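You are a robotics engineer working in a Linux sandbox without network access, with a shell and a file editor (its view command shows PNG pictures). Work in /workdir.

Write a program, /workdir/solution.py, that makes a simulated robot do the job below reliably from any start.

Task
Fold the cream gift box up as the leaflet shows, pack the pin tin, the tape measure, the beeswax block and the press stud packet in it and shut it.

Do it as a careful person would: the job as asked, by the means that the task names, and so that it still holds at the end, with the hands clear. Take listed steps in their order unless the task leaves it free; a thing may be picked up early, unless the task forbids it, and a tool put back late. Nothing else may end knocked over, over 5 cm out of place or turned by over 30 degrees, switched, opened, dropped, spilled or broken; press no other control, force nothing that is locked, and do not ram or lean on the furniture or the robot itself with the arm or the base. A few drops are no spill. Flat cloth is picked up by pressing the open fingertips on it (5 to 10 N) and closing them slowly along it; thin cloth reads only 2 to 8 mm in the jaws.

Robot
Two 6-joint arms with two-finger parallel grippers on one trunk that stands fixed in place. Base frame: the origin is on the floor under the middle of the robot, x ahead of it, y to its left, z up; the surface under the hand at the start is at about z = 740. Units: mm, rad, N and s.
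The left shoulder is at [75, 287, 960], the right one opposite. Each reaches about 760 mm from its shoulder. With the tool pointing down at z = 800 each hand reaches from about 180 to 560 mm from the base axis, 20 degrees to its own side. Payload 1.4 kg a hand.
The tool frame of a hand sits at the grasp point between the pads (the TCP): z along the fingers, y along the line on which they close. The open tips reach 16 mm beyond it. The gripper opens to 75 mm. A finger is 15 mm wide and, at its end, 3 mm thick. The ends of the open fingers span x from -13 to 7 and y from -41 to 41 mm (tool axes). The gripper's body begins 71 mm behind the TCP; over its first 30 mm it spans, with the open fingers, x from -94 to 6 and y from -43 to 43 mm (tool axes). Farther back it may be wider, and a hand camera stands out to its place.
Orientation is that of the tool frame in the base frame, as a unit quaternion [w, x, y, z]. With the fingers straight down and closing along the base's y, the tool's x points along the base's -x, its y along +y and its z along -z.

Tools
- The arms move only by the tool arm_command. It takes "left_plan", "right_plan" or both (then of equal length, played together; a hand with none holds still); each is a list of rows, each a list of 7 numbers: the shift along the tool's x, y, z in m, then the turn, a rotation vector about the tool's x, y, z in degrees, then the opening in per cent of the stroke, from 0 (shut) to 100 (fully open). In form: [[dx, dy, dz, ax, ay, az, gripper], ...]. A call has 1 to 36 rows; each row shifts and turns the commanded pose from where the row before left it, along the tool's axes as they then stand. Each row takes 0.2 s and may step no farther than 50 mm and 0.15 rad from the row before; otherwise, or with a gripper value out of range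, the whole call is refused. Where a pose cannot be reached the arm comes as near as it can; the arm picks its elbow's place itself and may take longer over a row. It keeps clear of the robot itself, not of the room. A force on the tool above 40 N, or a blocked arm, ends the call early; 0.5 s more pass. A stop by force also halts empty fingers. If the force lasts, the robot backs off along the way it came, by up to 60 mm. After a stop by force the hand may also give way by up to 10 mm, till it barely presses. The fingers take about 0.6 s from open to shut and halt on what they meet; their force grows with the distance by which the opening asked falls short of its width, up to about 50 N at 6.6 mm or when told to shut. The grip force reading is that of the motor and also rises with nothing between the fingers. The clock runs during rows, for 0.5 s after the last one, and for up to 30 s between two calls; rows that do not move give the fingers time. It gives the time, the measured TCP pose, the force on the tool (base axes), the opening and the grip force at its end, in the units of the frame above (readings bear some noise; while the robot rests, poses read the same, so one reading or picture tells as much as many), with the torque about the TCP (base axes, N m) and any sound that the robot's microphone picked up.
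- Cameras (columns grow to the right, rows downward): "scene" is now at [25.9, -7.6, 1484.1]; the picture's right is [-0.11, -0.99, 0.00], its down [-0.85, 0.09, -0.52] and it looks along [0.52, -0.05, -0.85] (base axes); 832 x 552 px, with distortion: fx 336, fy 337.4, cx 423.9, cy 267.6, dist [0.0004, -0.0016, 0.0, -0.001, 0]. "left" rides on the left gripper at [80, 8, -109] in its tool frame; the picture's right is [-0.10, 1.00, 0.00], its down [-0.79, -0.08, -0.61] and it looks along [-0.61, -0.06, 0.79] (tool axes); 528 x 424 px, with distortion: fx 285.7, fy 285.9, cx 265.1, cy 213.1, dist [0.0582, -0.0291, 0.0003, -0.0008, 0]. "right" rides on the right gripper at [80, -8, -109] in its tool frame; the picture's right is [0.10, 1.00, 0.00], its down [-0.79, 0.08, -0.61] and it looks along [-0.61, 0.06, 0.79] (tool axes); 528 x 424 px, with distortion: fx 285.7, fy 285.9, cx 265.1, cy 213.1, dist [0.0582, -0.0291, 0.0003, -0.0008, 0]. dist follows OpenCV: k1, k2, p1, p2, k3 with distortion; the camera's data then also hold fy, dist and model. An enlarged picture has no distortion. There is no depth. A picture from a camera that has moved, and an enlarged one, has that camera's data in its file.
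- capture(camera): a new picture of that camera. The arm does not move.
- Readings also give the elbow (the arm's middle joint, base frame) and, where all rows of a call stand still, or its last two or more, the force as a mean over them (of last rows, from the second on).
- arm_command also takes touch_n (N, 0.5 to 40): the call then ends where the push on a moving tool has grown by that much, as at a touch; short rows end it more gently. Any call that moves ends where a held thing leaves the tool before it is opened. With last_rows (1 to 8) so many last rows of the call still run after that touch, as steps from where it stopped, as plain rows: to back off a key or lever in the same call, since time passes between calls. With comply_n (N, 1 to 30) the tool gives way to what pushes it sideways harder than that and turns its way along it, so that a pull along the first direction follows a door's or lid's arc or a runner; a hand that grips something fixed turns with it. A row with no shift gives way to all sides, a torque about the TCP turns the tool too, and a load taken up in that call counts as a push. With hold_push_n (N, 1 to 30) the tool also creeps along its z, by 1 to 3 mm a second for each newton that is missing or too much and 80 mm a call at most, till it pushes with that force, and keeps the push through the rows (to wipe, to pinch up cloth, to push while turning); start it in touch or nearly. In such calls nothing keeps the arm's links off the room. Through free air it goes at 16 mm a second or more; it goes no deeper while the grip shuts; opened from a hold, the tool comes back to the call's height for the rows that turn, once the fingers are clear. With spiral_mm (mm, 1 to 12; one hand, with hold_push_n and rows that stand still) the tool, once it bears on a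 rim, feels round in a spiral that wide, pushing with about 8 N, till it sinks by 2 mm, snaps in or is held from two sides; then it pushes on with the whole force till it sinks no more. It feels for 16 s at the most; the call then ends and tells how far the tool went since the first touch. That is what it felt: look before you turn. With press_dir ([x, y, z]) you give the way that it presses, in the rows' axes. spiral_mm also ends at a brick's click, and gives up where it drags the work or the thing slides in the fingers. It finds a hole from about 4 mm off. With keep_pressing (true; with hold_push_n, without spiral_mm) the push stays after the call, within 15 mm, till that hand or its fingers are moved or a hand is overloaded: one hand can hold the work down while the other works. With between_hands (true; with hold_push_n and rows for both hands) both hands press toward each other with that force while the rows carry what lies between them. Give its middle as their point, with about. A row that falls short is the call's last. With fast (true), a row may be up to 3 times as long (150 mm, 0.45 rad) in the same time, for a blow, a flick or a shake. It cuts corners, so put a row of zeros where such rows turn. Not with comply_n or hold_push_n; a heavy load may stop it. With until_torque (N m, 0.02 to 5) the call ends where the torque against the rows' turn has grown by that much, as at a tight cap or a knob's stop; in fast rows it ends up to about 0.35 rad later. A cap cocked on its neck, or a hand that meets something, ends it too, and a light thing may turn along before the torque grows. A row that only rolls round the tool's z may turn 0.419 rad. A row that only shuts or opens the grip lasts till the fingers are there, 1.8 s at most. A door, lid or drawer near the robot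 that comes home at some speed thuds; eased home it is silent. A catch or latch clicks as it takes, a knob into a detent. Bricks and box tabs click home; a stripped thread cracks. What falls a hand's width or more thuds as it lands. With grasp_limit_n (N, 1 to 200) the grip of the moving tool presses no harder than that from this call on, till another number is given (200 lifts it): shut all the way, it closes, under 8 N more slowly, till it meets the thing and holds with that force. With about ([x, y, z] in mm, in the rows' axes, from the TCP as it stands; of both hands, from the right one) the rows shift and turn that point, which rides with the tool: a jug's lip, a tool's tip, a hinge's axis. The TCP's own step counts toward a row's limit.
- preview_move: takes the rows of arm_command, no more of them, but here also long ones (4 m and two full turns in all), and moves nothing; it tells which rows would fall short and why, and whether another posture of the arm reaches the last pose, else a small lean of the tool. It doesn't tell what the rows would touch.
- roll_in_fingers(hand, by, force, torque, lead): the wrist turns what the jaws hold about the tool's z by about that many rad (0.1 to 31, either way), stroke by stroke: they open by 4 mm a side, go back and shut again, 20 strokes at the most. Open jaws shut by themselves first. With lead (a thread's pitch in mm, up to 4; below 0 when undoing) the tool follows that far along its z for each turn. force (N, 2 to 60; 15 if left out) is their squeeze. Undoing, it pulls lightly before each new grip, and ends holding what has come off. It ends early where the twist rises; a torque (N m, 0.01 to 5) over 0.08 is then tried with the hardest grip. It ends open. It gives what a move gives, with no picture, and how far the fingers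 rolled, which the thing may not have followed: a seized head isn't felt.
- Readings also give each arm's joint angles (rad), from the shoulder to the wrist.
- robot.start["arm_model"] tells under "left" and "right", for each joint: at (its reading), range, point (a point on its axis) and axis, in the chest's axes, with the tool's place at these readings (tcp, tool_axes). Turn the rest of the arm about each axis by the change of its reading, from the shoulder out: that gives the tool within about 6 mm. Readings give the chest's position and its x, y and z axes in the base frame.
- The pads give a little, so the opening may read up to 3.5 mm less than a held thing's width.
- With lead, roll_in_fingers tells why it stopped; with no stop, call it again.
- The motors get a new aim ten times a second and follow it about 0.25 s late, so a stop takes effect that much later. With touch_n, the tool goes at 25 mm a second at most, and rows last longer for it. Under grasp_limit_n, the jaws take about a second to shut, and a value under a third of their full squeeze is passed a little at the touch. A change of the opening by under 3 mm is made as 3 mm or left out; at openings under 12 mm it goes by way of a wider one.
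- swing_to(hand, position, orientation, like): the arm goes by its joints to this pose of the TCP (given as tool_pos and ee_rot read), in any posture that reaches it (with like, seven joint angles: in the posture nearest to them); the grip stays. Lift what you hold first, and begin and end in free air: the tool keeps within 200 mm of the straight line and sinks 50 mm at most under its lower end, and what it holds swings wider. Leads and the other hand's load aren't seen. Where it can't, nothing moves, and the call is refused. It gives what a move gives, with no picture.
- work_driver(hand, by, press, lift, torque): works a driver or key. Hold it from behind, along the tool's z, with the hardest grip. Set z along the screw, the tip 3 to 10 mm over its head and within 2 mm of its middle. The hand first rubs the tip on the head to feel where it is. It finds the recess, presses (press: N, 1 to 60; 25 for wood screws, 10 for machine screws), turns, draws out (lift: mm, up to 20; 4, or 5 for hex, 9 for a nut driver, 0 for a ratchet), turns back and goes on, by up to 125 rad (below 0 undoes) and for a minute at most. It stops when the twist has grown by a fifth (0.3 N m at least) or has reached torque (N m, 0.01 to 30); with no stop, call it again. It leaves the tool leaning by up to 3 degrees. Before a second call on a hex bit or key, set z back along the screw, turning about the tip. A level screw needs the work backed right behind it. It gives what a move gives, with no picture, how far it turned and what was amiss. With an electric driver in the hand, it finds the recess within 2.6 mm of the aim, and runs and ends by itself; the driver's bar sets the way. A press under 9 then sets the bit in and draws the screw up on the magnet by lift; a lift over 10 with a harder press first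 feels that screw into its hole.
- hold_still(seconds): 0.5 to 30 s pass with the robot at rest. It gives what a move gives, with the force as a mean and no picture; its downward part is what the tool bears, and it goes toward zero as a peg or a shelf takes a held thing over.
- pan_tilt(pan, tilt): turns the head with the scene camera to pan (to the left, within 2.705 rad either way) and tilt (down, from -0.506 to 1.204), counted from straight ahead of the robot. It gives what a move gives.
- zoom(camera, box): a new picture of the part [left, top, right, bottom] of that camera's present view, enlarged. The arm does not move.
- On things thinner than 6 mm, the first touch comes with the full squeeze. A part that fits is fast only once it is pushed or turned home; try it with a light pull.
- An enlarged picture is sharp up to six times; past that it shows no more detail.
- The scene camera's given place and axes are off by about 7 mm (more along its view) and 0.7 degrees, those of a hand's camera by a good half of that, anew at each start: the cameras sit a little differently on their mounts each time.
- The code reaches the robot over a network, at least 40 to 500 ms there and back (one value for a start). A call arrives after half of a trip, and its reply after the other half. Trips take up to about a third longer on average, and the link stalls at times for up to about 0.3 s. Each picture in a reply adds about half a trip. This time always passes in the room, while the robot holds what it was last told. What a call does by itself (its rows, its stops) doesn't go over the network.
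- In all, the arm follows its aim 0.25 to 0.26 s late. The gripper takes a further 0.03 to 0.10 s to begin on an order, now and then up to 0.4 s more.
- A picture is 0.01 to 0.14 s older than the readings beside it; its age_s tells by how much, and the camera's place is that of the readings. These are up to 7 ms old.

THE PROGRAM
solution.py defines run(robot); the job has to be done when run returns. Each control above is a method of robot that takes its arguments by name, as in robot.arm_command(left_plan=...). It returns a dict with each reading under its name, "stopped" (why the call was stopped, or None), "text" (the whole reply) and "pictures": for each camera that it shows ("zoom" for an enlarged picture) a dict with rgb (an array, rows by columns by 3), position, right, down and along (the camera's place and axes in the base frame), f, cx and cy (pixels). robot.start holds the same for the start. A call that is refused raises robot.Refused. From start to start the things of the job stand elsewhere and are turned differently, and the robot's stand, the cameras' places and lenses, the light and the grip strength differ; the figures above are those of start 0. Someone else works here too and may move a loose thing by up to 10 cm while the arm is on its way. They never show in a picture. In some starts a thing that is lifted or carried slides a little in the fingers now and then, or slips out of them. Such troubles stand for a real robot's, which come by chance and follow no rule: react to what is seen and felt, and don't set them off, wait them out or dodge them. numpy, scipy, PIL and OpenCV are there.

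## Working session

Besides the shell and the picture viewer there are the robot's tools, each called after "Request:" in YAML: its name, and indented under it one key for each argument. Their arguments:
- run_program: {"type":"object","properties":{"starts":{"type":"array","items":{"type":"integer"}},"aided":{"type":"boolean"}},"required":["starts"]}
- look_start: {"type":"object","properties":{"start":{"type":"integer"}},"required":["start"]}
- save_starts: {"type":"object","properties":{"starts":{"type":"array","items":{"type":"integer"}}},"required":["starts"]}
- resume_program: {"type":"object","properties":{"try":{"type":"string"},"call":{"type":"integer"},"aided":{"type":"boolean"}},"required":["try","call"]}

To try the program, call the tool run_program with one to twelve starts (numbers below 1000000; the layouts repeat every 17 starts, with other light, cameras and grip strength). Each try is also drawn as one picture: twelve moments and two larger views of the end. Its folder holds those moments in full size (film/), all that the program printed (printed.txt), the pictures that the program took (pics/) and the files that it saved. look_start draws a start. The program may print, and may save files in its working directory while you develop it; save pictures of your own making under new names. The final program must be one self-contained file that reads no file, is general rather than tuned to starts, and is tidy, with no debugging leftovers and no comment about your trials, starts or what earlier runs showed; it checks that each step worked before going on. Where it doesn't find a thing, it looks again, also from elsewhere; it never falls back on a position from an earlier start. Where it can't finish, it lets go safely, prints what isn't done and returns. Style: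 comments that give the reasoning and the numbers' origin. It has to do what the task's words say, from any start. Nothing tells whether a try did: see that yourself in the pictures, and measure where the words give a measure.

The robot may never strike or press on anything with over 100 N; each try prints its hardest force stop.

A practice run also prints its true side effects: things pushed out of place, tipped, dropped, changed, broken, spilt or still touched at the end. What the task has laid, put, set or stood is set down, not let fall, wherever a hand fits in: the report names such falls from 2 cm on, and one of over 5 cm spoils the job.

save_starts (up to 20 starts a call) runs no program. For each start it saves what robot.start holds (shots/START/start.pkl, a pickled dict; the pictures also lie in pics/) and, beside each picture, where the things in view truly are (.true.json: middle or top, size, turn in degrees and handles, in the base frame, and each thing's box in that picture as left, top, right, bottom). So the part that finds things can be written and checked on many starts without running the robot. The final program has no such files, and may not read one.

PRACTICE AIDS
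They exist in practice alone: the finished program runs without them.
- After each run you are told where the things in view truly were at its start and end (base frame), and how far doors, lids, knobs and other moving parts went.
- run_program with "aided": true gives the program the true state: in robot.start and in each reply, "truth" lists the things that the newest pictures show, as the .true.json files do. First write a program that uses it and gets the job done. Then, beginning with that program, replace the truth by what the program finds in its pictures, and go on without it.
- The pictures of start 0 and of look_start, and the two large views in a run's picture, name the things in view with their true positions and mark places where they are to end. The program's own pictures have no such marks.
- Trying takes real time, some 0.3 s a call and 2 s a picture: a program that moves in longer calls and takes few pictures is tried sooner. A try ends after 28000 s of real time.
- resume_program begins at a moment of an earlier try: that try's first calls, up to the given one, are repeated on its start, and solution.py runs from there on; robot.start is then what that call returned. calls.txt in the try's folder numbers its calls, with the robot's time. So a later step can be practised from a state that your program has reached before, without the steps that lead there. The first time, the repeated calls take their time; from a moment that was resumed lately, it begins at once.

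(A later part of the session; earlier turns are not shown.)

```bash
cd /workdir; cat dev/p1_base.py dev/p2_model.py
```

```text
import re
from collections import namedtuple

import cv2
import numpy as np
from scipy.spatial.transform import Rotation

X, Y, Z = np.eye(3)
SIDES = ("left", "right")
DOWN = np.diag([-1.0, 1.0, -1.0])       # fingers straight down, camera toward the robot
TIP = np.array([0.0, 0.0, 16.0])        # middle of the fingers' ends in the tool frame
TABLE_Z = 740.0


class Trouble(Exception):
    """A step did not work and could not be put right."""


def unit(v):
    return np.asarray(v, float) / np.linalg.norm(v)


def turn(vector):
    """Rotation matrix of a rotation vector in rad."""
    return cv2.Rodrigues(np.asarray(vector, float))[0]


def rot(axis, degrees):
    return turn(unit(axis) * np.radians(degrees))


def rotvec(matrix):
    return Rotation.from_matrix(matrix).as_rotvec()


def from_quat(q):
    return Rotation.from_quat([q[1], q[2], q[3], q[0]]).as_matrix()


def heading(degrees):
    return np.array([np.cos(np.radians(degrees)), np.sin(np.radians(degrees)), 0.0])


def tool(yaw, lean=0.0, toward=None):
    """Fingers down with their slanted side facing `yaw`, then leant so that the tips lead to `toward`."""
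    return rot(np.cross(heading(yaw if toward is None else toward), Z), lean) @ rot(Z, yaw) @ DOWN


# ---------------------------------------------------------------- arms

# A way point: where the fingertips truly go, the opening in mm and the force that they exert there.
Way = namedtuple("Way", "p R grip push", defaults=(None, None, None))

JOINTS = [0, 1, 3, 4, 5, 6]             # the third of the seven listed joints is fixed
# Dry friction keeps each joint this far (rad) behind its command, and the gears have this much play.
DEAD_BAND = np.array([0.006, 0.024, 0.016, 0.015, 0.014, 0.012])
BACKLASH = np.array([0.003, 0.001, 0.0008, 0.001, 0.0025, 0.001])
STIFFNESS = np.array([80.0, 80.0, 80.0, 10.0, 10.0, 10.0])      # N m / rad


class Arm:
    """Kinematics of one arm, and the command that its joints hold."""

    def __init__(self, start, side):
        model = start["arm_model"][side]
        chest = np.array(start["chest position"])
        self.side = side
        self.q0 = np.array(model["at"])[JOINTS]
        self.limits = np.array(model["range"])[JOINTS]
        self.points = np.array(model["point"])[JOINTS] + chest
        self.axes = np.array([unit(a) for a in np.array(model["axis"])[JOINTS]])
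        self.R0 = Rotation.from_matrix(np.array(model["tool_axes"]).T).as_matrix()
        self.tip0 = np.array(model["tcp"]) + chest + self.R0 @ TIP
        self.offset = np.zeros(6)       # true joint angles less the read ones, found from pictures
        self.lead = np.array([-DEAD_BAND, DEAD_BAND])   # command less reading, going down and going up
        self.grip = start[side + "_width"]
        self.read(start)
        self.reset()

    def read(self, reply):
        q = np.array(reply[self.side + "_joint angles"])[JOINTS]
        # The tool's place is given more finely than the angles, so it refines them.
        p, R, J, _ = self.fk(q)
        miss = np.array(reply[self.side + "_tool_pos"]) + R @ TIP - p
        self.q = q + J[:3].T @ np.linalg.solve(J[:3] @ J[:3].T + 1e4 * np.eye(3), miss)
        self.width = reply[self.side + "_width"]
        self.force = np.array(reply[self.side + "_contact_force"])

    def reset(self):
        """Take the measured pose as the commanded one, as the robot does after a stop."""
        self.command = self.q.copy()
        self.aim = self.q.copy()        # the reading that is wanted, plus what the push adds
        self.drag = np.zeros(6)         # -1 .. 1: the way in which each joint last went
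        self.way = Way(*self.pose(), self.grip, np.zeros(3))

    def fk(self, q):
        """Fingertips' place, tool axes, Jacobian and joint places."""
        R, t, points, axes = np.eye(3), np.zeros(3), [], []
        for point, axis, angle in zip(self.points, self.axes, q - self.q0):
            points.append(R @ point + t)
            axes.append(R @ axis)
            step = turn(axis * angle)
            t = t + R @ (point - step @ point)
            R = R @ step
        p, points, axes = R @ self.tip0 + t, np.array(points), np.array(axes)
        return p, R @ self.R0, np.vstack([np.cross(axes, p - points).T, axes.T]), points

    def ik(self, p, R, q):
        """Joint angles for a pose, from q on, or None."""
        weight = np.array([1, 1, 1, 200, 200, 200.0])
        for _ in range(40):
            p1, R1, J, _ = self.fk(q)
            miss = np.r_[p - p1, cv2.Rodrigues(R @ R1.T)[0].ravel()] * weight
            if np.abs(miss).max() < 0.02:
                return q
            J = J * weight[:, None]
            step = np.linalg.solve(J.T @ J + 25 * np.eye(6), J.T @ miss)
            q = q + step * min(1.0, 0.4 / np.abs(step).max())
        return None

    def true_q(self, offset=None):
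        return self.q + (self.offset if offset is None else offset) - BACKLASH * self.drag

    def pose(self):
        """Where the fingertips truly are."""
        return self.fk(self.true_q())[:2]

    def steps(self, ways, speed, spin):
        """The way points cut into rows of at most `speed` mm and `spin` rad."""
        rows, a = [], self.way
        for way in ways:
            b = Way(*(old if new is None else new for old, new in zip(a, way)))
            d = rotvec(a.R.T @ b.R)
            n = int(np.ceil(max(np.linalg.norm(b.p - a.p) / speed, np.linalg.norm(d) / spin,
                                np.linalg.norm(b.push - a.push) / 5.0, 1.0)))
            rows += [Way(a.p + (b.p - a.p) * k, a.R @ turn(d * k), b.grip, a.push + (b.push - a.push) * k)
                     for k in np.arange(1, n + 1) / n]
            a = b
        return rows

    def commands(self, rows):
        """For each row (command, aim, drag): the command leads the wanted angles by the dead band."""
        out, aim, drag, q = [], self.aim, self.drag, self.aim + self.offset
        for way in rows:
            q = self.ik(way.p, way.R, q)
            if q is None:
                raise Trouble(f"the {self.side} hand cannot reach {np.round(way.p)}")
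            new = q - self.offset + self.fk(q)[2][:3].T @ way.push / 1000 / STIFFNESS
            drag = np.clip(drag + (new - aim) / 0.002, -1, 1)
            aim = new
            lead = np.abs(drag) * np.where(drag > 0, self.lead[1], self.lead[0])
            command = aim + lead + BACKLASH * drag
            if np.any(command < self.limits[:, 0]) or np.any(command > self.limits[:, 1]):
                raise Trouble(f"the {self.side} arm would pass a joint's end at {np.round(way.p)}")
            out.append((command, aim, drag))
        return out

    def row(self, q_from, q_to, grip):
        (p0, R0), (p1, R1) = self.fk(q_from)[:2], self.fk(q_to)[:2]
        shift = R0.T @ (p1 - R1 @ TIP - p0 + R0 @ TIP) / 1000
        opening = np.clip(grip / 0.75, 0, 100)
        return [float(x) for x in (*shift, *np.degrees(rotvec(R0.T @ R1)), opening)]


def row_share(row):
    """A row's size as a share of the largest allowed one (50 mm, 0.15 rad, less a margin)."""
    return max(np.linalg.norm(row[:3]) / 0.048, np.linalg.norm(row[3:6]) / 8.3)


class Rig:
    """Moves both hands along way points."""

    def __init__(self, robot):
        self.robot = robot
        self.arms = {side: Arm(robot.start, side) for side in SIDES}
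        self.reply = robot.start

    def note(self, reply):
        self.reply = reply
        for arm in self.arms.values():
            arm.read(reply)
        return reply

    def move(self, speed=30.0, spin=0.12, rest=1, squeeze=None, **ways):
        """Go along the way points and stand for `rest` rows; tells whether something slid out of the jaws."""
        tracks = {side: self.arms[side].steps(w, speed, spin) for side, w in ways.items()}
        count = max(map(len, tracks.values())) + rest
        tracks = {side: t + t[-1:] * (count - len(t)) for side, t in tracks.items()}
        arms = {side: self.arms[side] for side in tracks}
        plans = {side: arms[side].commands(t) for side, t in tracks.items()}
        done, slid = 0, False
        while done < count:
            rows, owners = {side: [] for side in arms}, []
            for i in range(done, count):
                # Where joints turn round, the command jumps across their dead bands: split such rows.
                parts = int(max(row_share(arm.row(arm.command, plans[s][i][0], 0)) for s, arm in arms.items())) + 1
                if len(owners) + parts > 36:
                    break
                owners += [i] * parts
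                for side, arm in arms.items():
                    qs = np.linspace(arm.command, plans[side][i][0], parts + 1)
                    rows[side] += [arm.row(a, b, tracks[side][i].grip) for a, b in zip(qs, qs[1:])]
                    arm.command, arm.aim, arm.drag = plans[side][i]
                    arm.way, arm.grip = tracks[side][i], tracks[side][i].grip
            limit, squeeze = {"grasp_limit_n": squeeze} if squeeze else {}, None
            reply = self.note(self.robot.arm_command(**{side + "_plan": r for side, r in rows.items()}, **limit))
            stop, done = reply["stopped"] or "", owners[-1] + 1
            if "left the tool" in stop:
                # Card that is only steered between the fingers ends calls this way too: carry on.
                # Any stop sets both arms' commands back, so the other arm has to be told again too.
                for side, arm in self.arms.items():
                    if side not in arms:
                        arms[side], tracks[side] = arm, [arm.way] * count
                        plans[side] = [(arm.command, arm.aim, arm.drag)] * count
                    arm.command = arm.q.copy()
                row = re.search(r"row (\d+)", stop)
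                done, slid = min(owners[min(int(row[1]), len(owners)) - 1 if row else -1] + 1, count - 1), True
                print('   LEFT')
            elif stop or "out of reach" in reply["text"]:
                for arm in self.arms.values() if stop else arms.values():
                    arm.reset()
                raise Trouble(stop or [k for k in reply["text"].split("\n") if "out of reach" in k][0])
        return slid

    def settle(self, *sides, within=1.0, tries=3):
        """In free air: learn the dead bands from what is left over, till the tips are where they should be."""
        for _ in range(tries):
            late = [s for s in sides
                    if np.linalg.norm(self.arms[s].pose()[0] - self.arms[s].way.p) > within]
            if not late:
                return
            for arm in (self.arms[s] for s in late):
                left_over = arm.aim - (arm.q - BACKLASH * arm.drag)
                for j in np.flatnonzero(np.abs(left_over) > 0.001):
                    if abs(arm.drag[j]) == 1:
                        k = int(arm.drag[j] > 0)
                        arm.lead[k, j] += 0.8 * left_over[j]
                    if left_over[j] * arm.drag[j] > 0 or abs(left_over[j]) > 0.003:
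                        arm.drag[j] = np.sign(left_over[j])
                arm.lead = np.clip(arm.lead, [-2 * DEAD_BAND, 0.3 * DEAD_BAND], [-0.3 * DEAD_BAND, 2 * DEAD_BAND])
            self.move(rest=1, **{s: [Way(None)] for s in late})


# ---------------------------------------------------------------- the box

def mirrored(half):
    return half + [(-u, v) for u, v in half[::-1]]


def blank_panels():
    """name: (parent, a point on the crease, the way the panel extends from it, outline), measured on the flat blank.

    u runs across the box, away from the robot; v runs from the lid to the front wall.
    """
    panels = {
        "base": (None, None, None, mirrored([(96, 79.6), (96, -79.6)])),
        "front": ("base", (0, 79.6), (0, 1), mirrored([(96, 134.6), (96, 79.6)])),
        "rim": ("front", (0, 134.6), (0, 1), mirrored([(93, 139.4), (93, 134.6)])),
        "inner": ("rim", (0, 139.4), (0, 1), mirrored([(35.5, 192.5), (37, 194.3), (68.5, 194.3), (70, 192.5),
                                                       (90.5, 192.5), (93, 139.4)])),
        "back": ("base", (0, -79.6), (0, -1), mirrored([(96, -79.6), (96, -134.6)])),
        "lid": ("back", (0, -134.6), (0, -1), mirrored([(92.4, -134.6), (92.4, -286)])),
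        "flap": ("lid", (0, -286), (0, -1), mirrored([(88, -286), (76, -333.5)])),
    }
    ear = [(97.5, 77.3), (97.5, 136.3), (139.5, 136.3), (149.5, 116.5), (149.5, 77.3)]
    wing = [(92.4, -138.5), (102, -140.5), (111, -146), (121, -157), (130, -171), (140, -191), (140, -263),
            (92.4, -281)]
    for name, s in (("far", 1), ("near", -1)):
        panels[name] = ("base", (96 * s, 0), (s, 0), [(u * s, v) for u, v in
                                                     ((96, 77.3), (151, 77.3), (151, -77.3), (96, -77.3))])
        for end, t in (("front", 1), ("back", -1)):
            panels[f"{name} {end} ear"] = (name, (0, 77.3 * t), (0, t), [(u * s, v * t) for u, v in ear])
        panels[name + " wing"] = ("lid", (92.4 * s, 0), (s, 0), [(u * s, v) for u, v in wing])
    return panels


PANELS = blank_panels()
CREASES = [name for name in PANELS if name != "base"]
CARD = 1.6      # thickness, mm


def edge_samples(step=4.0):
    """Points along all panels' edges on the flat blank: place, direction, outward normal, panel's index."""
    out = []
    for index, (_, _, _, outline) in enumerate(PANELS.values()):
        corners = np.c_[np.array(outline, float), np.zeros(len(outline))]
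        sense = np.sign(np.cross(corners, np.roll(corners, -1, 0))[:, 2].sum())
        for a, b in zip(corners, np.roll(corners, -1, 0)):
            length, along = np.linalg.norm(b - a), unit(b - a)
            out += [(a + along * s, along, np.cross(along, Z) * sense, index)
                    for s in np.arange(3.0, length - 2.9, step)]
    return [np.array(column) for column in zip(*out)]


EDGE_POINT, EDGE_ALONG, EDGE_OUT, EDGE_PANEL = edge_samples()


def panel_frames(place, angles):
    """Rotation and shift that carry each panel from the flat blank into the room."""
    frames = {"base": (turn(Z * place[2]), np.array([place[0], place[1], TABLE_Z + CARD / 2]))}
    for name, angle in zip(CREASES, angles):
        parent, point, way, _ = PANELS[name]
        (R, t), point = frames[parent], np.array([*point, 0.0])
        step = turn(np.array([way[1], -way[0], 0.0]) * angle)
        frames[name] = (R @ step, t + R @ (point - step @ point))
    return frames


# ---------------------------------------------------------------- pictures

class View:
    """A picture with its lens, and the place and axes (columns: right, down, along) given for its camera."""

    def __init__(self, picture, camera):
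        self.camera, self.rgb = camera, picture["rgb"]
        self.f = np.array([picture["f"], picture.get("fy", picture["f"])])
        self.centre = np.array([picture["cx"], picture["cy"]])
        self.dist = np.array(picture.get("dist", np.zeros(5)))
        self.p = np.array(picture["position"], float)
        self.R = Rotation.from_matrix(np.c_[picture["right"], picture["down"], picture["along"]]).as_matrix()

    def pixels(self, points):
        """Pixels of points given in the camera's axes."""
        x, y = np.moveaxis(points[..., :2] / np.maximum(points[..., 2:], 1.0), -1, 0)
        k1, k2, p1, p2, _ = self.dist
        r2 = np.minimum(x * x + y * y, 2.0)     # the lens model holds only inside the picture
        g = 1 + k1 * r2 + k2 * r2 * r2
        return self.centre + self.f * np.stack([x * g + 2 * p1 * x * y + p2 * (r2 + 2 * x * x),
                                                y * g + 2 * p2 * x * y + p1 * (r2 + 2 * y * y)], -1)

    def inside(self, px, margin=3):
        size = np.array(self.rgb.shape[1::-1])
        return np.all((px > margin) & (px < size - 1 - margin), -1)


def sample(image, px):
    px = px.astype(np.float32)
    return cv2.remap(image, px[..., 0], px[..., 1], cv2.INTER_LINEAR, borderMode=cv2.BORDER_REPLICATE)


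# The estimate's parts: joint offsets and camera mounts (shift, turn), the box's x, y and turn, its creases,
# and what a single picture's camera pose is off by beyond that.
OFFSET = {"left": slice(0, 6), "right": slice(6, 12)}
MOUNT = {"left": slice(12, 18), "right": slice(18, 24), "scene": slice(24, 30)}
PLACE, FOLDS, JITTER = slice(30, 33), slice(33, 33 + len(CREASES)), slice(33 + len(CREASES), 39 + len(CREASES))
APEX = np.array([[6.3, -39.0, 15.0], [6.3, 39.0, 15.0]])    # the open fingers' ends as the hand camera sees them


class Estimate:
    """An iterated Kalman filter over the robot's errors and the box's state, fed with edges in pictures."""

    def __init__(self, rig):
        self.rig = rig
        self.x, spread = np.zeros(JITTER.stop), np.full(JITTER.stop, 1e-4)
        for side in SIDES:
            spread[OFFSET[side]] = [0.02, 0.03, 0.03, 0.05, 0.04, 0.05]
            spread[MOUNT[side]] = [4, 4, 4, 0.006, 0.006, 0.006]
        spread[MOUNT["scene"]] = [6, 6, 9, 0.011, 0.011, 0.011]
        self.P = np.diag(spread ** 2)

    def forget(self, part, spread, value=None):
        self.P[part, :] = self.P[:, part] = 0
        index = np.arange(len(self.x))[part]
        self.P[index, index] = np.square(spread)
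        if value is not None:
            self.x[part] = value

    def camera_pose(self, view, x=None):
        x = self.x if x is None else x
        p, R, mount = view.p, view.R, x[MOUNT[view.camera]]
        p, R = p + R @ mount[:3], R @ turn(mount[3:])
        if view.camera in SIDES:
            arm = self.rig.arms[view.camera]
            (p0, R0), (p1, R1) = arm.fk(arm.q)[:2], arm.fk(arm.true_q(x[OFFSET[view.camera]]))[:2]
            step = turn(x[JITTER][3:]) @ R1 @ R0.T
            p, R = p1 + x[JITTER][:3] + step @ (p - p0), step @ R
        return p, R

    def edge_points(self, x, chosen, lift):
        frames = panel_frames(x[PLACE], x[FOLDS])
        R, t = (np.array([f[k] for f in frames.values()])[EDGE_PANEL[chosen]] for k in (0, 1))
        return np.einsum("nij,nj->ni", R, EDGE_POINT[chosen] + lift) + t

    def update(self, residual, parts, x, noise, robust=True):
        """Gauss-Newton on the prior and robustly weighted residuals; gives the new state and its covariance."""
        index = np.concatenate([np.arange(len(x))[part] for part in parts])
        information = np.linalg.inv(self.P)
        for _ in range(2):
            e = residual(x)
            J = np.zeros((len(e), len(x)))
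            for i in index:
                nudged = x.copy()
                nudged[i] += 1e-4
                J[:, i] = (residual(nudged) - e) / 1e-4
            step = np.zeros(len(x))
            for _ in range(4):
                w = 1 / (1 + robust * ((e + J @ step) / noise) ** 2) ** 2 / noise ** 2
                H = J.T @ (w[:, None] * J) + information
                step = -np.linalg.solve(H, J.T @ (w * e) + information @ (x - self.x))
            x = x + step
        return x, np.linalg.inv(H)

    def accept(self, x, P):
        self.x, self.P = x, (P + P.T) / 2
        for side, arm in self.rig.arms.items():
            # The arm stays where it is, so its way point moves with the new offsets.
            q = arm.ik(arm.way.p, arm.way.R, arm.aim + arm.offset)
            p, R = arm.fk(q - arm.offset + x[OFFSET[side]])[:2]
            arm.offset, arm.way = x[OFFSET[side]].copy(), arm.way._replace(p=p, R=R)

    def see_fingertips(self, view):
        """The open fingers' ends in a hand's picture tell where its camera sits."""
        arm = self.rig.arms[view.camera]
        p, R = arm.fk(arm.q)[:2]
        points = (p + (APEX - TIP) @ R.T - view.p) @ view.R

        def predict(x):
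            mount = x[MOUNT[view.camera]]
            return view.pixels((points - mount[:3]) @ turn(mount[3:]))

        found = [finger_apex(view.rgb.max(2).astype(np.float32), px) for px in predict(self.x)]
        if any(px is None for px in found):
            return False
        self.accept(*self.update(lambda x: (predict(x) - found).ravel(), [MOUNT[view.camera]], self.x, 1.0, False))
        return True

    def see_outline(self, view, reach=24):
        """Fit the card's outline against the blue table; gives the number of edge points that agree."""
        self.forget(JITTER, [0.8] * 3 + [0.003] * 3, 0.0)
        rgb = cv2.GaussianBlur(view.rgb.astype(np.float32), (0, 0), 0.7)
        light = rgb.sum(2) + 20
        warm, red = (rgb[..., 0] - rgb[..., 2]) / light, rgb[..., 0].copy()
        parts = [MOUNT[view.camera], PLACE, FOLDS]
        if view.camera in SIDES:
            parts += [OFFSET[view.camera], JITTER]
        x = self.x
        for span in [s for s in (48, 24, 12, 6, 4) if s <= reach]:
            chosen, lift, px, normal = self.silhouette(view, x)
            t = np.arange(-span - 3, span + 3.1, 0.5)
            line = px[:, None] + normal[:, None] * t[:, None]
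            w, l, r = (sample(image, line) for image in (warm, light, red))
            # Card inside, table outside; a much darker outside is a finger.
            step = (r[:, 5:-7] - r[:, 7:-5]) * ((w[:, :-12] > 0.02) & (w[:, 12:] < -0.04)
                                                & (l[:, 12:] > 0.3 * l[:, :-12]))
            k, i = step[:, 1:-1].argmax(1) + 1, np.arange(len(px))
            bend = np.minimum(-1e-3, step[i, k - 1] - 2 * step[i, k] + step[i, k + 1])
            target = px + normal * (t[6:-6][k] + 0.25 * (step[i, k - 1] - step[i, k + 1]) / bend)[:, None]
            good = step[i, k] > 8
            if good.sum() < 20:
                return 0
            chosen, lift, target, normal = chosen[good], lift[good], target[good], normal[good]

            def residual(x):
                p, R = self.camera_pose(view, x)
                return ((view.pixels((self.edge_points(x, chosen, lift) - p) @ R) - target) * normal).sum(1)

            x, P = self.update(residual, parts, x, span / 4)
        self.accept(x, P)
        self.fitted = target, residual(x)
        return int((np.abs(residual(x)) < 1.5).sum())

    def silhouette(self, view, x):
        """The edge samples on the box's outline in a picture: indices, lift to the card's face, pixels, normals."""
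        p, R = self.camera_pose(view, x)
        frames = panel_frames(x[PLACE], x[FOLDS])
        every = np.arange(len(EDGE_POINT))
        point = self.edge_points(x, every, 0.0)
        along, out, up = (self.edge_points(x, every, d) - point for d in (EDGE_ALONG, EDGE_OUT, Z))
        across = np.cross(point - p, along)
        across *= (np.sign((across * out).sum(1)) / np.linalg.norm(across, axis=1))[:, None]
        clear = ~hidden(frames, p, point + 2.5 * across, beyond=True)
        lift = np.sign((across * up).sum(1))[:, None] * Z * CARD / 2
        local = (self.edge_points(x, every, lift) - p) @ R
        px = view.pixels(local)
        tangent = view.pixels(local + along @ R) - px
        normal = np.c_[tangent[:, 1], -tangent[:, 0]] / (np.linalg.norm(tangent, axis=1)[:, None] + 1e-9)
        normal *= np.sign(((view.pixels(local + across @ R) - px) * normal).sum(1))[:, None]
        keep = clear & (local[:, 2] > 30) & view.inside(px)
        return every[keep], lift[keep], px[keep], normal[keep]


def hidden(frames, eye, points, beyond=False):
    """Which sight lines meet a panel before their point (with `beyond`: anywhere)."""
    met = np.zeros(len(points), bool)
    for name, (R, t) in frames.items():
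        a, d = (eye - t) @ R, (points - eye) @ R
        share = -a[2] / np.where(np.abs(d[:, 2]) < 1e-6, 1e-6, d[:, 2])
        u, v = (a[:2] + share[:, None] * d[:, :2]).T
        inside, outline = np.zeros(len(points), bool), PANELS[name][3]
        for (u0, v0), (u1, v1) in zip(outline, outline[1:] + outline[:1]):
            if v0 != v1:
                inside ^= ((v0 > v) != (v1 > v)) & (u < u0 + (v - v0) * (u1 - u0) / (v1 - v0))
        met |= inside & (share > 0) & (beyond | (share < 1 - 1.5 / np.linalg.norm(d, axis=1)))
    return met


def finger_apex(bright, guess):
    """The topmost point of the dark finger near a pixel, or None where the background is dark too."""
    x0, y0 = int(guess[0]) - 30, int(guess[1]) - 30
    patch = bright[y0:y0 + 75, x0:x0 + 61]
    dark = (patch < np.percentile(patch[55:], 10) * 1.5 + 12).astype(np.uint8)
    labels = cv2.connectedComponents(dark)[1]
    if not dark[-3:].any():
        return None
    ys, xs = np.nonzero(labels == np.bincount(labels[-3:][dark[-3:] > 0]).argmax())
    top = ys.min()
    ends = xs[ys < top + 4]
    if not 4 <= top <= 60 or np.ptp(ends) > 12 or not 2 <= ends.mean() <= 58:
        return None
    middle = round(ends.mean())
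    column = patch[top - 4:top + 6, middle - 1:middle + 2].mean(1)
    high, low = column[0], column[-2:].mean()
    if high < 1.6 * low:
        return None
    return np.array([x0 + ends.mean(), y0 + top - 4.5 + np.clip((column - low) / (high - low), 0, 1).sum()])
```

```bash
cd /workdir; cat dev/dbg.py dev/x1.py dev/x2.py
```

```text
import pickle
LOG=[]; STATES={}
np.set_printoptions(precision=1, suppress=True, linewidth=220)
TN={'back wall':'back','front wall':'front','right side':'near','left side':'far','wall top':'rim','inner wall':'inner','right back ear':'near back ear','right front ear':'near front ear','left back ear':'far back ear','left front ear':'far front ear','right lid wing':'near wing','left lid wing':'far wing','lid':'lid','lid flap':'flap'}
def truth_place(r):
    t=[t for t in r.get('truth',[]) if t['name']=='cream gift box']
    return np.array([*t[0]['centre'][:2],np.radians((t[0]['yaw'])%360-180)]) if t else None
def truth_angles(r): return {TN[t['name'][15:]]:t['now'] for t in r.get('truth',[]) if 'now' in t}
def state(r):
    t=[t for t in r.get('truth',[]) if t['name']=='cream gift box']
    return str([(*x['centre'],x['yaw']%360-180,x['tilt']) for x in t])+str({k:round(v,1) if abs(v)<10 else int(v) for k,v in truth_angles(r).items() if abs(v)>0.15})
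class Lab:
    def __init__(s,robot,blob=None):
        if blob:
            import base64
            x,P,A,*sc=pickle.loads(base64.b64decode(blob)); s.robot=robot; s.rig=Rig.__new__(Rig); s.rig.robot=robot; s.rig.reply=robot.start; s.A=s.rig.arms={}
            for h,d in A.items(): s.A[h]=Arm.__new__(Arm); s.A[h].__dict__.update(d); s.A[h].way=Way(*d['way'])
            s.est=Estimate(s.rig); s.est.x,s.est.P=x,P; s.scene=s.view('scene'); return
        s.robot=robot; s.rig=Rig(robot); s.est=Estimate(s.rig); s.scene=View(robot.start['pictures']['scene'],'scene'); s.A=s.rig.arms
        p=truth_place(robot.start)
        if p is not None: s.est.forget(PLACE,[3,3,.02],p)
    @property
    def R(s): return turn(Z*s.est.x[PLACE][2])
    @property
    def c(s): return np.r_[s.est.x[PLACE][:2],TABLE_Z]
    def at(s,p,R=None,g=None,push=None,pt=None):
        R=None if R is None else s.R@R
        p=s.c+s.R@np.array(p,float)
        if pt is not None: p=p-R@(np.array(pt,float)-TIP)
        return Way(p,R,g,None if push is None else s.R@np.array(push,float))
    def say(s,tag,*hs):
        o=f"{tag} "
        for h in hs:
            a=s.A[h]; p,R=a.pose(); o+=f"{h[0]}:{s.R.T@(p-s.c)} e{s.R.T@(p-a.way.p)} F{np.round(s.R.T@a.force).astype(int)} w{a.width:.0f} "
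        print(o,state(s.rig.reply))
    def go(s,tag,settle=False,**kw):
        s.rig.move(**kw); hs=[h for h in SIDES if h in kw]
        if settle: s.rig.settle(*hs)
        if tag: s.say(tag,*hs)
        s.mark()
        for h in SIDES:
            a=s.A[h]; r=s.rig.reply; LOG.append((h,a.command.copy(),a.q.copy(),a.drag.copy(),np.array(r[h+'_contact_force']),np.array(r[h+'_moment']),a.fk(a.q)[1:3]))
    def view(s,cam):
        return View(s.robot.capture(camera=cam)['pictures'][cam],cam)
    def zoom(s,p=(0,0,30),half=170):
        v=s.scene; l=(s.c+s.R@np.array(p,float)-v.p)@v.R; c=v.pixels(l); h=v.f[0]*half/l[2]
        r=s.robot.zoom(camera='scene',box=[int(max(0,c[0]-1.5*h)),int(max(0,c[1]-h)),int(min(831,c[0]+1.5*h)),int(min(551,c[1]+h))])
        print('   zoom',state(r)); s.last=r; return View(r['pictures']['zoom'],'scene')
    def calibrate(s):
        e=s.est; park={'left':Way(np.array([330,380,960.]),DOWN,75),'right':Way(np.array([300,-480,960.]),tool(-30),75)}
        s.rig.move(left=[park['left']],right=[park['right']],speed=40)
        print('scene',e.see_outline(s.zoom((0,-70,0),220),48))
        for h,sg in (('right',-1),('left',1)):
            for k,(dx,dy,z,dyaw,dl) in enumerate(((0,0,130,0,0),(30,40,110,-55,10),(-20,40,110,55,10),(0,60,90,0,25))):
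                P=s.c+[dx,dy*sg+30*sg-30,z]; d=P[:2]-[60,sg*300]; az=np.degrees(np.arctan2(d[1],d[0])); r=np.linalg.norm(d)
                s.rig.move(**{h:[Way(P,tool(az+dyaw,np.clip((r-380)/6,0,30)+dl,az))]},speed=40,rest=2); s.rig.settle(h,within=3)
                v=s.view(h); f=e.see_fingertips(v); n=e.see_outline(v,48)
                print(h,f,n,'%.2f'%np.median(np.abs(e.fitted[1])),e.x[OFFSET[h]]*1000,e.x[MOUNT[h]][:3],e.x[PLACE]*[1,1,57.3])
            s.rig.move(**{h:[park[h]]},speed=40)
    def save(s,name='state.pkl'):
        print('STATE',s.rig.reply.get('t'))
        pickle.dump((s.est.x,s.est.P,{h:{k:(tuple(v) if k=='way' else v) for k,v in a.__dict__.items()} for h,a in s.A.items()}),open(name,'wb'))
    def mark(s):
        STATES[round(s.rig.reply.get('t') or 0,1)]=pickle.dumps((s.est.x,s.est.P,{h:{k:(tuple(v) if k=='way' else v) for k,v in a.__dict__.items()} for h,a in s.A.items()}))
    def tipzoom(s,h,pt=(0,0,16),half=44):
        v=View(s.robot.start['pictures'][h],h) if h in s.robot.start.get('pictures',{}) else None
        sg=1 if h=='left' else -1
        d=np.array(pt,float)-[80,8*sg,-109]; Rc=np.array([[-.1*sg,1,0],[-.79,-.08*sg,-.61],[-.61,-.06*sg,.79]]); l=Rc@d
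        c=np.array([265,213])+286*l[:2]/l[2]
        r=s.robot.zoom(camera=h,box=[int(c[0]-half),int(c[1]-half*.8),int(c[0]+half),int(c[1]+half*.8)]); s.rig.reply=r; return View(r['pictures']['zoom'],h)
def run(robot):
    try: work(robot)
    finally: pickle.dump(STATES,open('states.pkl','wb'))
def radial(side,p,least=0,more=0):
    d=p[:2]-[60,300 if side=='left' else -300]; az=np.degrees(np.arctan2(d[1],d[0]))
    return tool(az,max(least,np.clip((np.linalg.norm(d)-440)/4.2,0,46))+more)
PARK={'left':Way(np.array([330,380,960.]),DOWN,75,np.zeros(3)),'right':Way(np.array([300,-480,960.]),tool(-30),75,np.zeros(3))}
def slide(L,goal,F=7):
    a=L.est.x[PLACE].copy(); b=np.array([goal[0],goal[1],np.radians(goal[2])]); spots={'left':(0,105),'right':(0,-200)}
    def way(h,pl,z,f=0):
        p=np.r_[pl[:2],740+z]+turn(Z*pl[2])@np.r_[spots[h],0]; return Way(p,radial(h,p,15),0,np.array([0,0,-f]))
    L.go('',True,**{h:[way(h,a,70),way(h,a,10)] for h in SIDES})
    L.go('press',**{h:[way(h,a,2,F)] for h in SIDES},speed=3)
    p0={h:L.A[h].pose()[0] for h in SIDES}; Rb=turn(Z*a[2]); spots={h:(Rb.T@(p0[h]-np.r_[a[:2],0]))[:2] for h in SIDES}
    L.go('',**{h:[way(h,a+(b-a)*k,2,F) for k in (.25,.5,.75,1)] for h in SIDES},speed=8)
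    for _ in range(3):
        e={h:(way(h,b,2).p-L.A[h].pose()[0])*[1,1,0] for h in SIDES}; print('  lag',e['left'][:2],e['right'][:2],state(L.rig.reply))
        if max(np.linalg.norm(x) for x in e.values())<4: break
        L.go('',**{h:[Way(L.A[h].way.p+e[h])] for h in SIDES},speed=5)
    p1={h:L.A[h].pose()[0] for h in SIDES}
    L.go('',**{h:[Way(p1[h]+3*Z,push=np.zeros(3)),Way(p1[h]+70*Z)] for h in SIDES},speed=15)
    L.go('',**{h:[PARK[h]] for h in SIDES})
    L.est.forget(PLACE,[10,10,.05],b); print(L.est.see_outline(L.zoom((0,-70,0),220),24),L.est.x[PLACE]*[1,1,57.3])
def compliance(arm):
    J=arm.fk(arm.q)[2][:3]; return J@(J/STIFFNESS).T/1000
def hold(L,h,p,F=20,R=None):
    R=(tool(-75,40) if h=='left' else tool(25,40)) if R is None else R
    L.go('',**{h:[L.at([*p,110],R,0,[0,0,0])]}); L.go('',True,**{h:[L.at([*p,12],R)]},speed=15)
    L.go('',**{h:[L.at([*p,3],R)]},speed=3)
    L.go('hold',**{h:[L.at([*p,3],R,push=[0,0,-F])]},speed=3)
def point(L,h,pt):
    p,R=L.A[h].pose(); return L.R.T@(p+R@(np.array(pt)-TIP)-L.c)

_note=Rig.note
def note(s,r):
    for k in r.get('text','').split('\n'):
        if k.strip() and not k.startswith(('t:','left_','right_','chest','head','truth','picture','left joints','right joints','stopped in')): print('   TEXT',r.get('t'),k[:160])
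    return _note(s,r)
Rig.note=note
SPRING=26.7
LOOKS=[]
def look(L,cam,tag,p=(0,0,30),half=170):
    r=L.robot.capture(camera=cam) if cam!='scene' else None
    if r is None: v=L.zoom(p,half); r=L.last
    else: v=View(r['pictures'][cam],cam)
    L.rig.reply=r
    LOOKS.append(dict(tag=tag,view=v.__dict__,x=L.est.x.copy(),P=L.est.P.copy(),arms={h:(a.q.copy(),a.drag.copy(),a.width) for h,a in L.A.items()},place=truth_place(r),ang=truth_angles(r),model={h:{k:getattr(a,k) for k in ('q0','points','axes','R0','tip0')} for h,a in L.A.items()})); pickle.dump(LOOKS,open('looks.pkl','wb')); return v
def frame(L,panel,ang={}):
    a=L.est.x[FOLDS].copy()
    for k,v in ang.items(): a[CREASES.index(k)]=np.radians(v)
    return panel_frames(L.est.x[PLACE],a)[panel]
def setang(L,ang,spread=3):
    for k,v in ang.items():
        i=FOLDS.start+CREASES.index(k); L.est.forget(slice(i,i+1),[np.radians(spread)],np.radians(v))
def getang(L,k): return np.degrees(L.est.x[FOLDS][CREASES.index(k)])
def on(L,panel,ang,pt,phi,flip,g,off=0):
    R,t=frame(L,panel,ang); z=heading(phi); y=flip*Z
    return Way(R@np.r_[pt,off]+t,R@np.c_[np.cross(y,z),y,z],g,np.zeros(3))
def axis(L,crease):
    w=PANELS[crease][2]; return frame(L,crease)[0]@np.array([w[1],-w[0],0.])
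def bend(L,h,panel,crease,rest,tag=''):
    """gripped: turn crease till it would rest at `rest`, come back to there"""
    arm=L.A[h]; a0=getang(L,crease); p0,R0=arm.pose(); Rf,tf=frame(L,panel); ax=axis(L,crease); sg=np.sign(rest-a0)
    def way(a):
        R,t=frame(L,panel,{crease:a}); S=R@Rf.T; return Way(S@(p0-tf)+t,S@R0)
    now=lambda:a0+np.degrees(rotvec(arm.pose()[1]@R0.T)@ax)
    top=rest+sg*SPRING
    while not can(arm,way(top+sg*2)): top-=sg*2
    cmd=top
    L.go('',**{h:[way(a) for a in np.linspace(a0,top,2+int(abs(top-a0)/8))[1:]]},speed=8,spin=.1)
    o=f'{crease} {a0:.0f}->{top:.0f}: {now():.1f}/{truth_angles(L.rig.reply).get(crease,-9)}'
    for _ in range(2):
        if sg*(top-now())<1.5: break
        cmd+=np.clip(top-now(),-3,3); L.go('',**{h:[way(cmd)]},speed=8,spin=.1); o+=f' {now():.1f}/{truth_angles(L.rig.reply).get(crease,-9)}'
    rest=now()-sg*SPRING
    L.go('',**{h:[way(a) for a in np.linspace(cmd,rest,4)[1:]]},speed=8,spin=.1); setang(L,{crease:rest})
    print(o,f'back {now():.1f}/{truth_angles(L.rig.reply).get(crease,-9)} e',L.R.T@(arm.pose()[0]-arm.way.p),'w',arm.width)
def scoop(L,h,U,E,g=60,check=None,out=0):
    s=1 if h=='right' else -1; pt=(6*(out>0),-s*g/2,16); z0=0; arm=L.A[h]
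    where=lambda:point(L,h,pt)
    a=lambda d,z,l=7:L.at([U,E+s*d,z+z0],tool(0,l,90*s)@rot(Y,-out),g,[0,0,0],pt=pt)
    go=lambda *w,**k:L.go('',k.pop('settle',False),**{h:list(w)},**k)
    def note():
        p=where(); o.append('(%.1f %.1f|%.1f)'%(s*(p[1]-E),p[2]-z0,truth_angles(L.rig.reply).get(check,-9)))
    go(a(-14,80))
    c=L.R.T@compliance(arm)@L.R@Y*s; k=.5*c[2]/c[1]*s; O=4+2.7*abs(c[1])
    for n in range(5):
        o=[]
        for stroke in range(2):
            go(a(-9,10),a(-8,5),speed=8,settle=True)
            go(a(-6,-7),speed=2); note(); z0=min(z0+1,where()[2])
            go(a(0,-3),a(10,-2),a(O,(O-10)*k-1),speed=3); note()
            go(a(O,2.5+O*k),speed=1.2,rest=0); note()
            if stroke==0: go(a(0,3),a(-8,5),speed=3,rest=0); note(); o.append('\n')
        for over,z,l in ((O,4,15),(O,7,30),(O,9,45),(O+7,10,50),(32,12,50)):
            go(a(over,z+min(O,15)*k,l),speed=1.5,spin=.08,rest=0); note()
        print('z0 %.1f'%z0,*o)
        if truth_angles(L.rig.reply).get(check,0)>8: return
        go(a(-20,30),speed=10)
    raise Trouble('scoop')
def can(arm,way):
    q=arm.ik(way.p,way.R,arm.aim+arm.offset)
    return q is not None and q[2]>.6 and np.all(np.abs(q-arm.offset-arm.limits.mean(1))<np.ptp(arm.limits,axis=1)/2-.08)
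def side_wall(L,h,wall,ear,strokes):
    s=1 if h=='right' else -1; pt=(-129*s,-105*s)
    scoop(L,h,-130 if s>0 else 122,-136.3*s,check=ear,out=0 if s>0 else 10)
    look(L,h,'scooped')
    w=lambda ang,ga,g,off=0:on(L,ear,ang,pt,90*s-ga,s,g,off)
    L.go('ear',**{h:[w({ear:a},0,g,g/2-1) for a,g in zip(np.linspace(40,46+SPRING,9),np.linspace(55,16,9))]},speed=5)
    L.go('',**{h:[w({ear:45},0,16)]},speed=5); setang(L,{ear:45})
    for n in range(7):
        th=getang(L,wall)
        if th>87: break
        ga=next(g for g in np.arange(min(1.13*th+6,88),th-25,-3) if can(L.A[h],w({},g,16))); print('   ga',ga)
        L.go('',True,**{h:[w({},ga,16)]},speed=8)
        L.go('',**{h:[Way(None,grip=0)]},rest=3)
        bend(L,h,ear,wall,min(90,ga+(48 if s>0 else 52)-SPRING))
        L.go('',**{h:[Way(None,grip=16)]},rest=2)
        look(L,h,wall); t=truth_angles(L.rig.reply); print('   rest',t.get(wall),t.get(ear)); setang(L,{wall:t.get(wall,getang(L,wall))})
    p,R=L.A[h].pose(); L.go('out',**{h:[Way(p-45*R[:,2]),Way(p-45*R[:,2]+50*Z)]},speed=15)
def unhold(L,h):
    p,R=L.A[h].pose(); L.go('',**{h:[Way(p+2*Z,push=np.zeros(3)),Way(p+110*Z)]},speed=20)
def TA(L,k): return truth_angles(L.rig.reply).get(k,-9)
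def bear(L,h,ways,frames,most=12,gain=.8,watch=(),speed=8):
    """follow ways in contact; the push (kept in the given frames) grows with the lag"""
    arm=L.A[h]; f=np.zeros(3); done=[]; o=''
    for w,R in zip(ways,frames):
        done.append(w._replace(push=R@f)); L.go('',**{h:[done[-1]]},speed=speed)
        lag=w.p-arm.pose()[0]; f=f+gain*R.T@np.linalg.solve(compliance(arm),lag); f*=min(1,most/max(np.linalg.norm(f),1e-6))
        o+='|'+' '.join('%.0f'%TA(L,k) for k in watch)+' e%.0f,%.0f,%.0f f%.1f,%.1f,%.1f'%(*(R.T@lag),*f)
    print(o); return done
def lift_wall(L,h,wall,ear):
    s=1 if h=='right' else -1; pt=(-129*s,-105*s)
    scoop(L,h,-130 if s>0 else 122,-136.3*s,check=ear,out=0 if s>0 else 10)
    w=lambda ang,ga,g,off=0:on(L,ear,ang,pt,90*s-ga,s,g,off)
    ga=next(g for g in np.arange(6,-25,-3) if can(L.A[h],w({ear:38},g,16))); print('   ga',ga)
    L.go('ear',**{h:[w({ear:38},ga,g,g/2-1) for g in (55,40,28,16)]},speed=5); setang(L,{ear:38})
    L.go('',**{h:[w({},ga,16)]},speed=5); L.go('',**{h:[Way(None,grip=0)]},rest=3)
    arm=L.A[h]; p0,R0=arm.pose(); Rf,tf=frame(L,ear)
    def way(a):
        R,t=frame(L,ear,{wall:a}); S=R@Rf.T; return Way(S@(p0-tf)+t,S@R0)
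    top=56
    while not can(arm,way(top+2)): top-=2
    L.go('top',**{h:[way(a) for a in np.linspace(0,top,8)[1:]]},speed=8,spin=.1)
    rest=.55*(top-10)
    L.go('',**{h:[way(a) for a in np.linspace(top,rest,4)[1:]]},speed=8,spin=.1); L.go('',**{h:[Way(None,grip=24)]},rest=2)
    p,R=arm.pose(); L.go('out',**{h:[Way(p-45*R[:,2]),Way(p-45*R[:,2]+50*Z)]},speed=15); setang(L,{wall:rest,ear:17})
def push_wall(L,h,wall,peak,v=0,wait=0):
    sg=-1 if wall=='near' else 1; g=44; R=tool(-90*sg,30,70) if sg<0 else tool(-90,38,-90); pt=(7,g/2,16); arm=L.A[h]
    P=lambda d,z,f=(0,0):L.at([sg*(96+d),v,z],R,g,[sg*f[0],0,f[1]],pt=pt)
    cs=lambda a:np.array([np.cos(np.radians(a)),np.sin(np.radians(a))])
    a=getang(L,wall); d0,z0=55*cs(a)+[14,-16]; z0=max(5,z0)
    L.go('',**{h:[P(d0,85)]}); L.go('',True,**{h:[P(d0,z0)]},speed=15)
    f=.5; bias=np.zeros(2); done=[]; ear=wall+(' back ear' if sg<0 else ' front ear'); goal=a
    for n in range(24):
        last=goal; goal=min(a+13,peak)
        want=np.array([55*cs(goal)[0]+1,max(5,min(43,55*cs(a)[1]-10))]) if goal<90 else 42*cs(goal)+[1,1.6]
        m=cs(max(goal,80)+90); f+=.03*(goal-last)
        done.append((goal,P(*(want+bias),f*m))); L.go('',**{h:[done[-1][1]]},speed=8)
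        p=point(L,h,pt); now=np.array([sg*p[0]-96,p[2]]); lag=want-now
        a=max(a,np.degrees(np.arccos(min(1,(now[0]-1)/55)) if now[0]>1 else np.arctan2(now[1]-1.6,now[0]-1)))
        m3=L.R@[sg*m[0],0,m[1]]; f=np.clip(f+.6*(lag@m)/(m3@compliance(arm)@m3),0,9)
        bias=np.clip(bias+.5*(lag-m*(lag@m)),-8,8)
        print('%.0f/%.0f f%.1f'%(a,TA(L,wall),f),end='|')
        if a>peak-2: break
    if wait: L.rig.note(L.robot.hold_still(seconds=wait))
    L.say('\npeak',h)
    back=[w._replace(p=w.p+3*Z) for a,w in done if a>.5*peak][::-1]
    L.go('',**{h:back+[P(55*cs(.5*peak)[0]+20,48),P(30,85)]},speed=10); setang(L,{wall:.55*(peak-7.5)}); L.say('rest',h)
```

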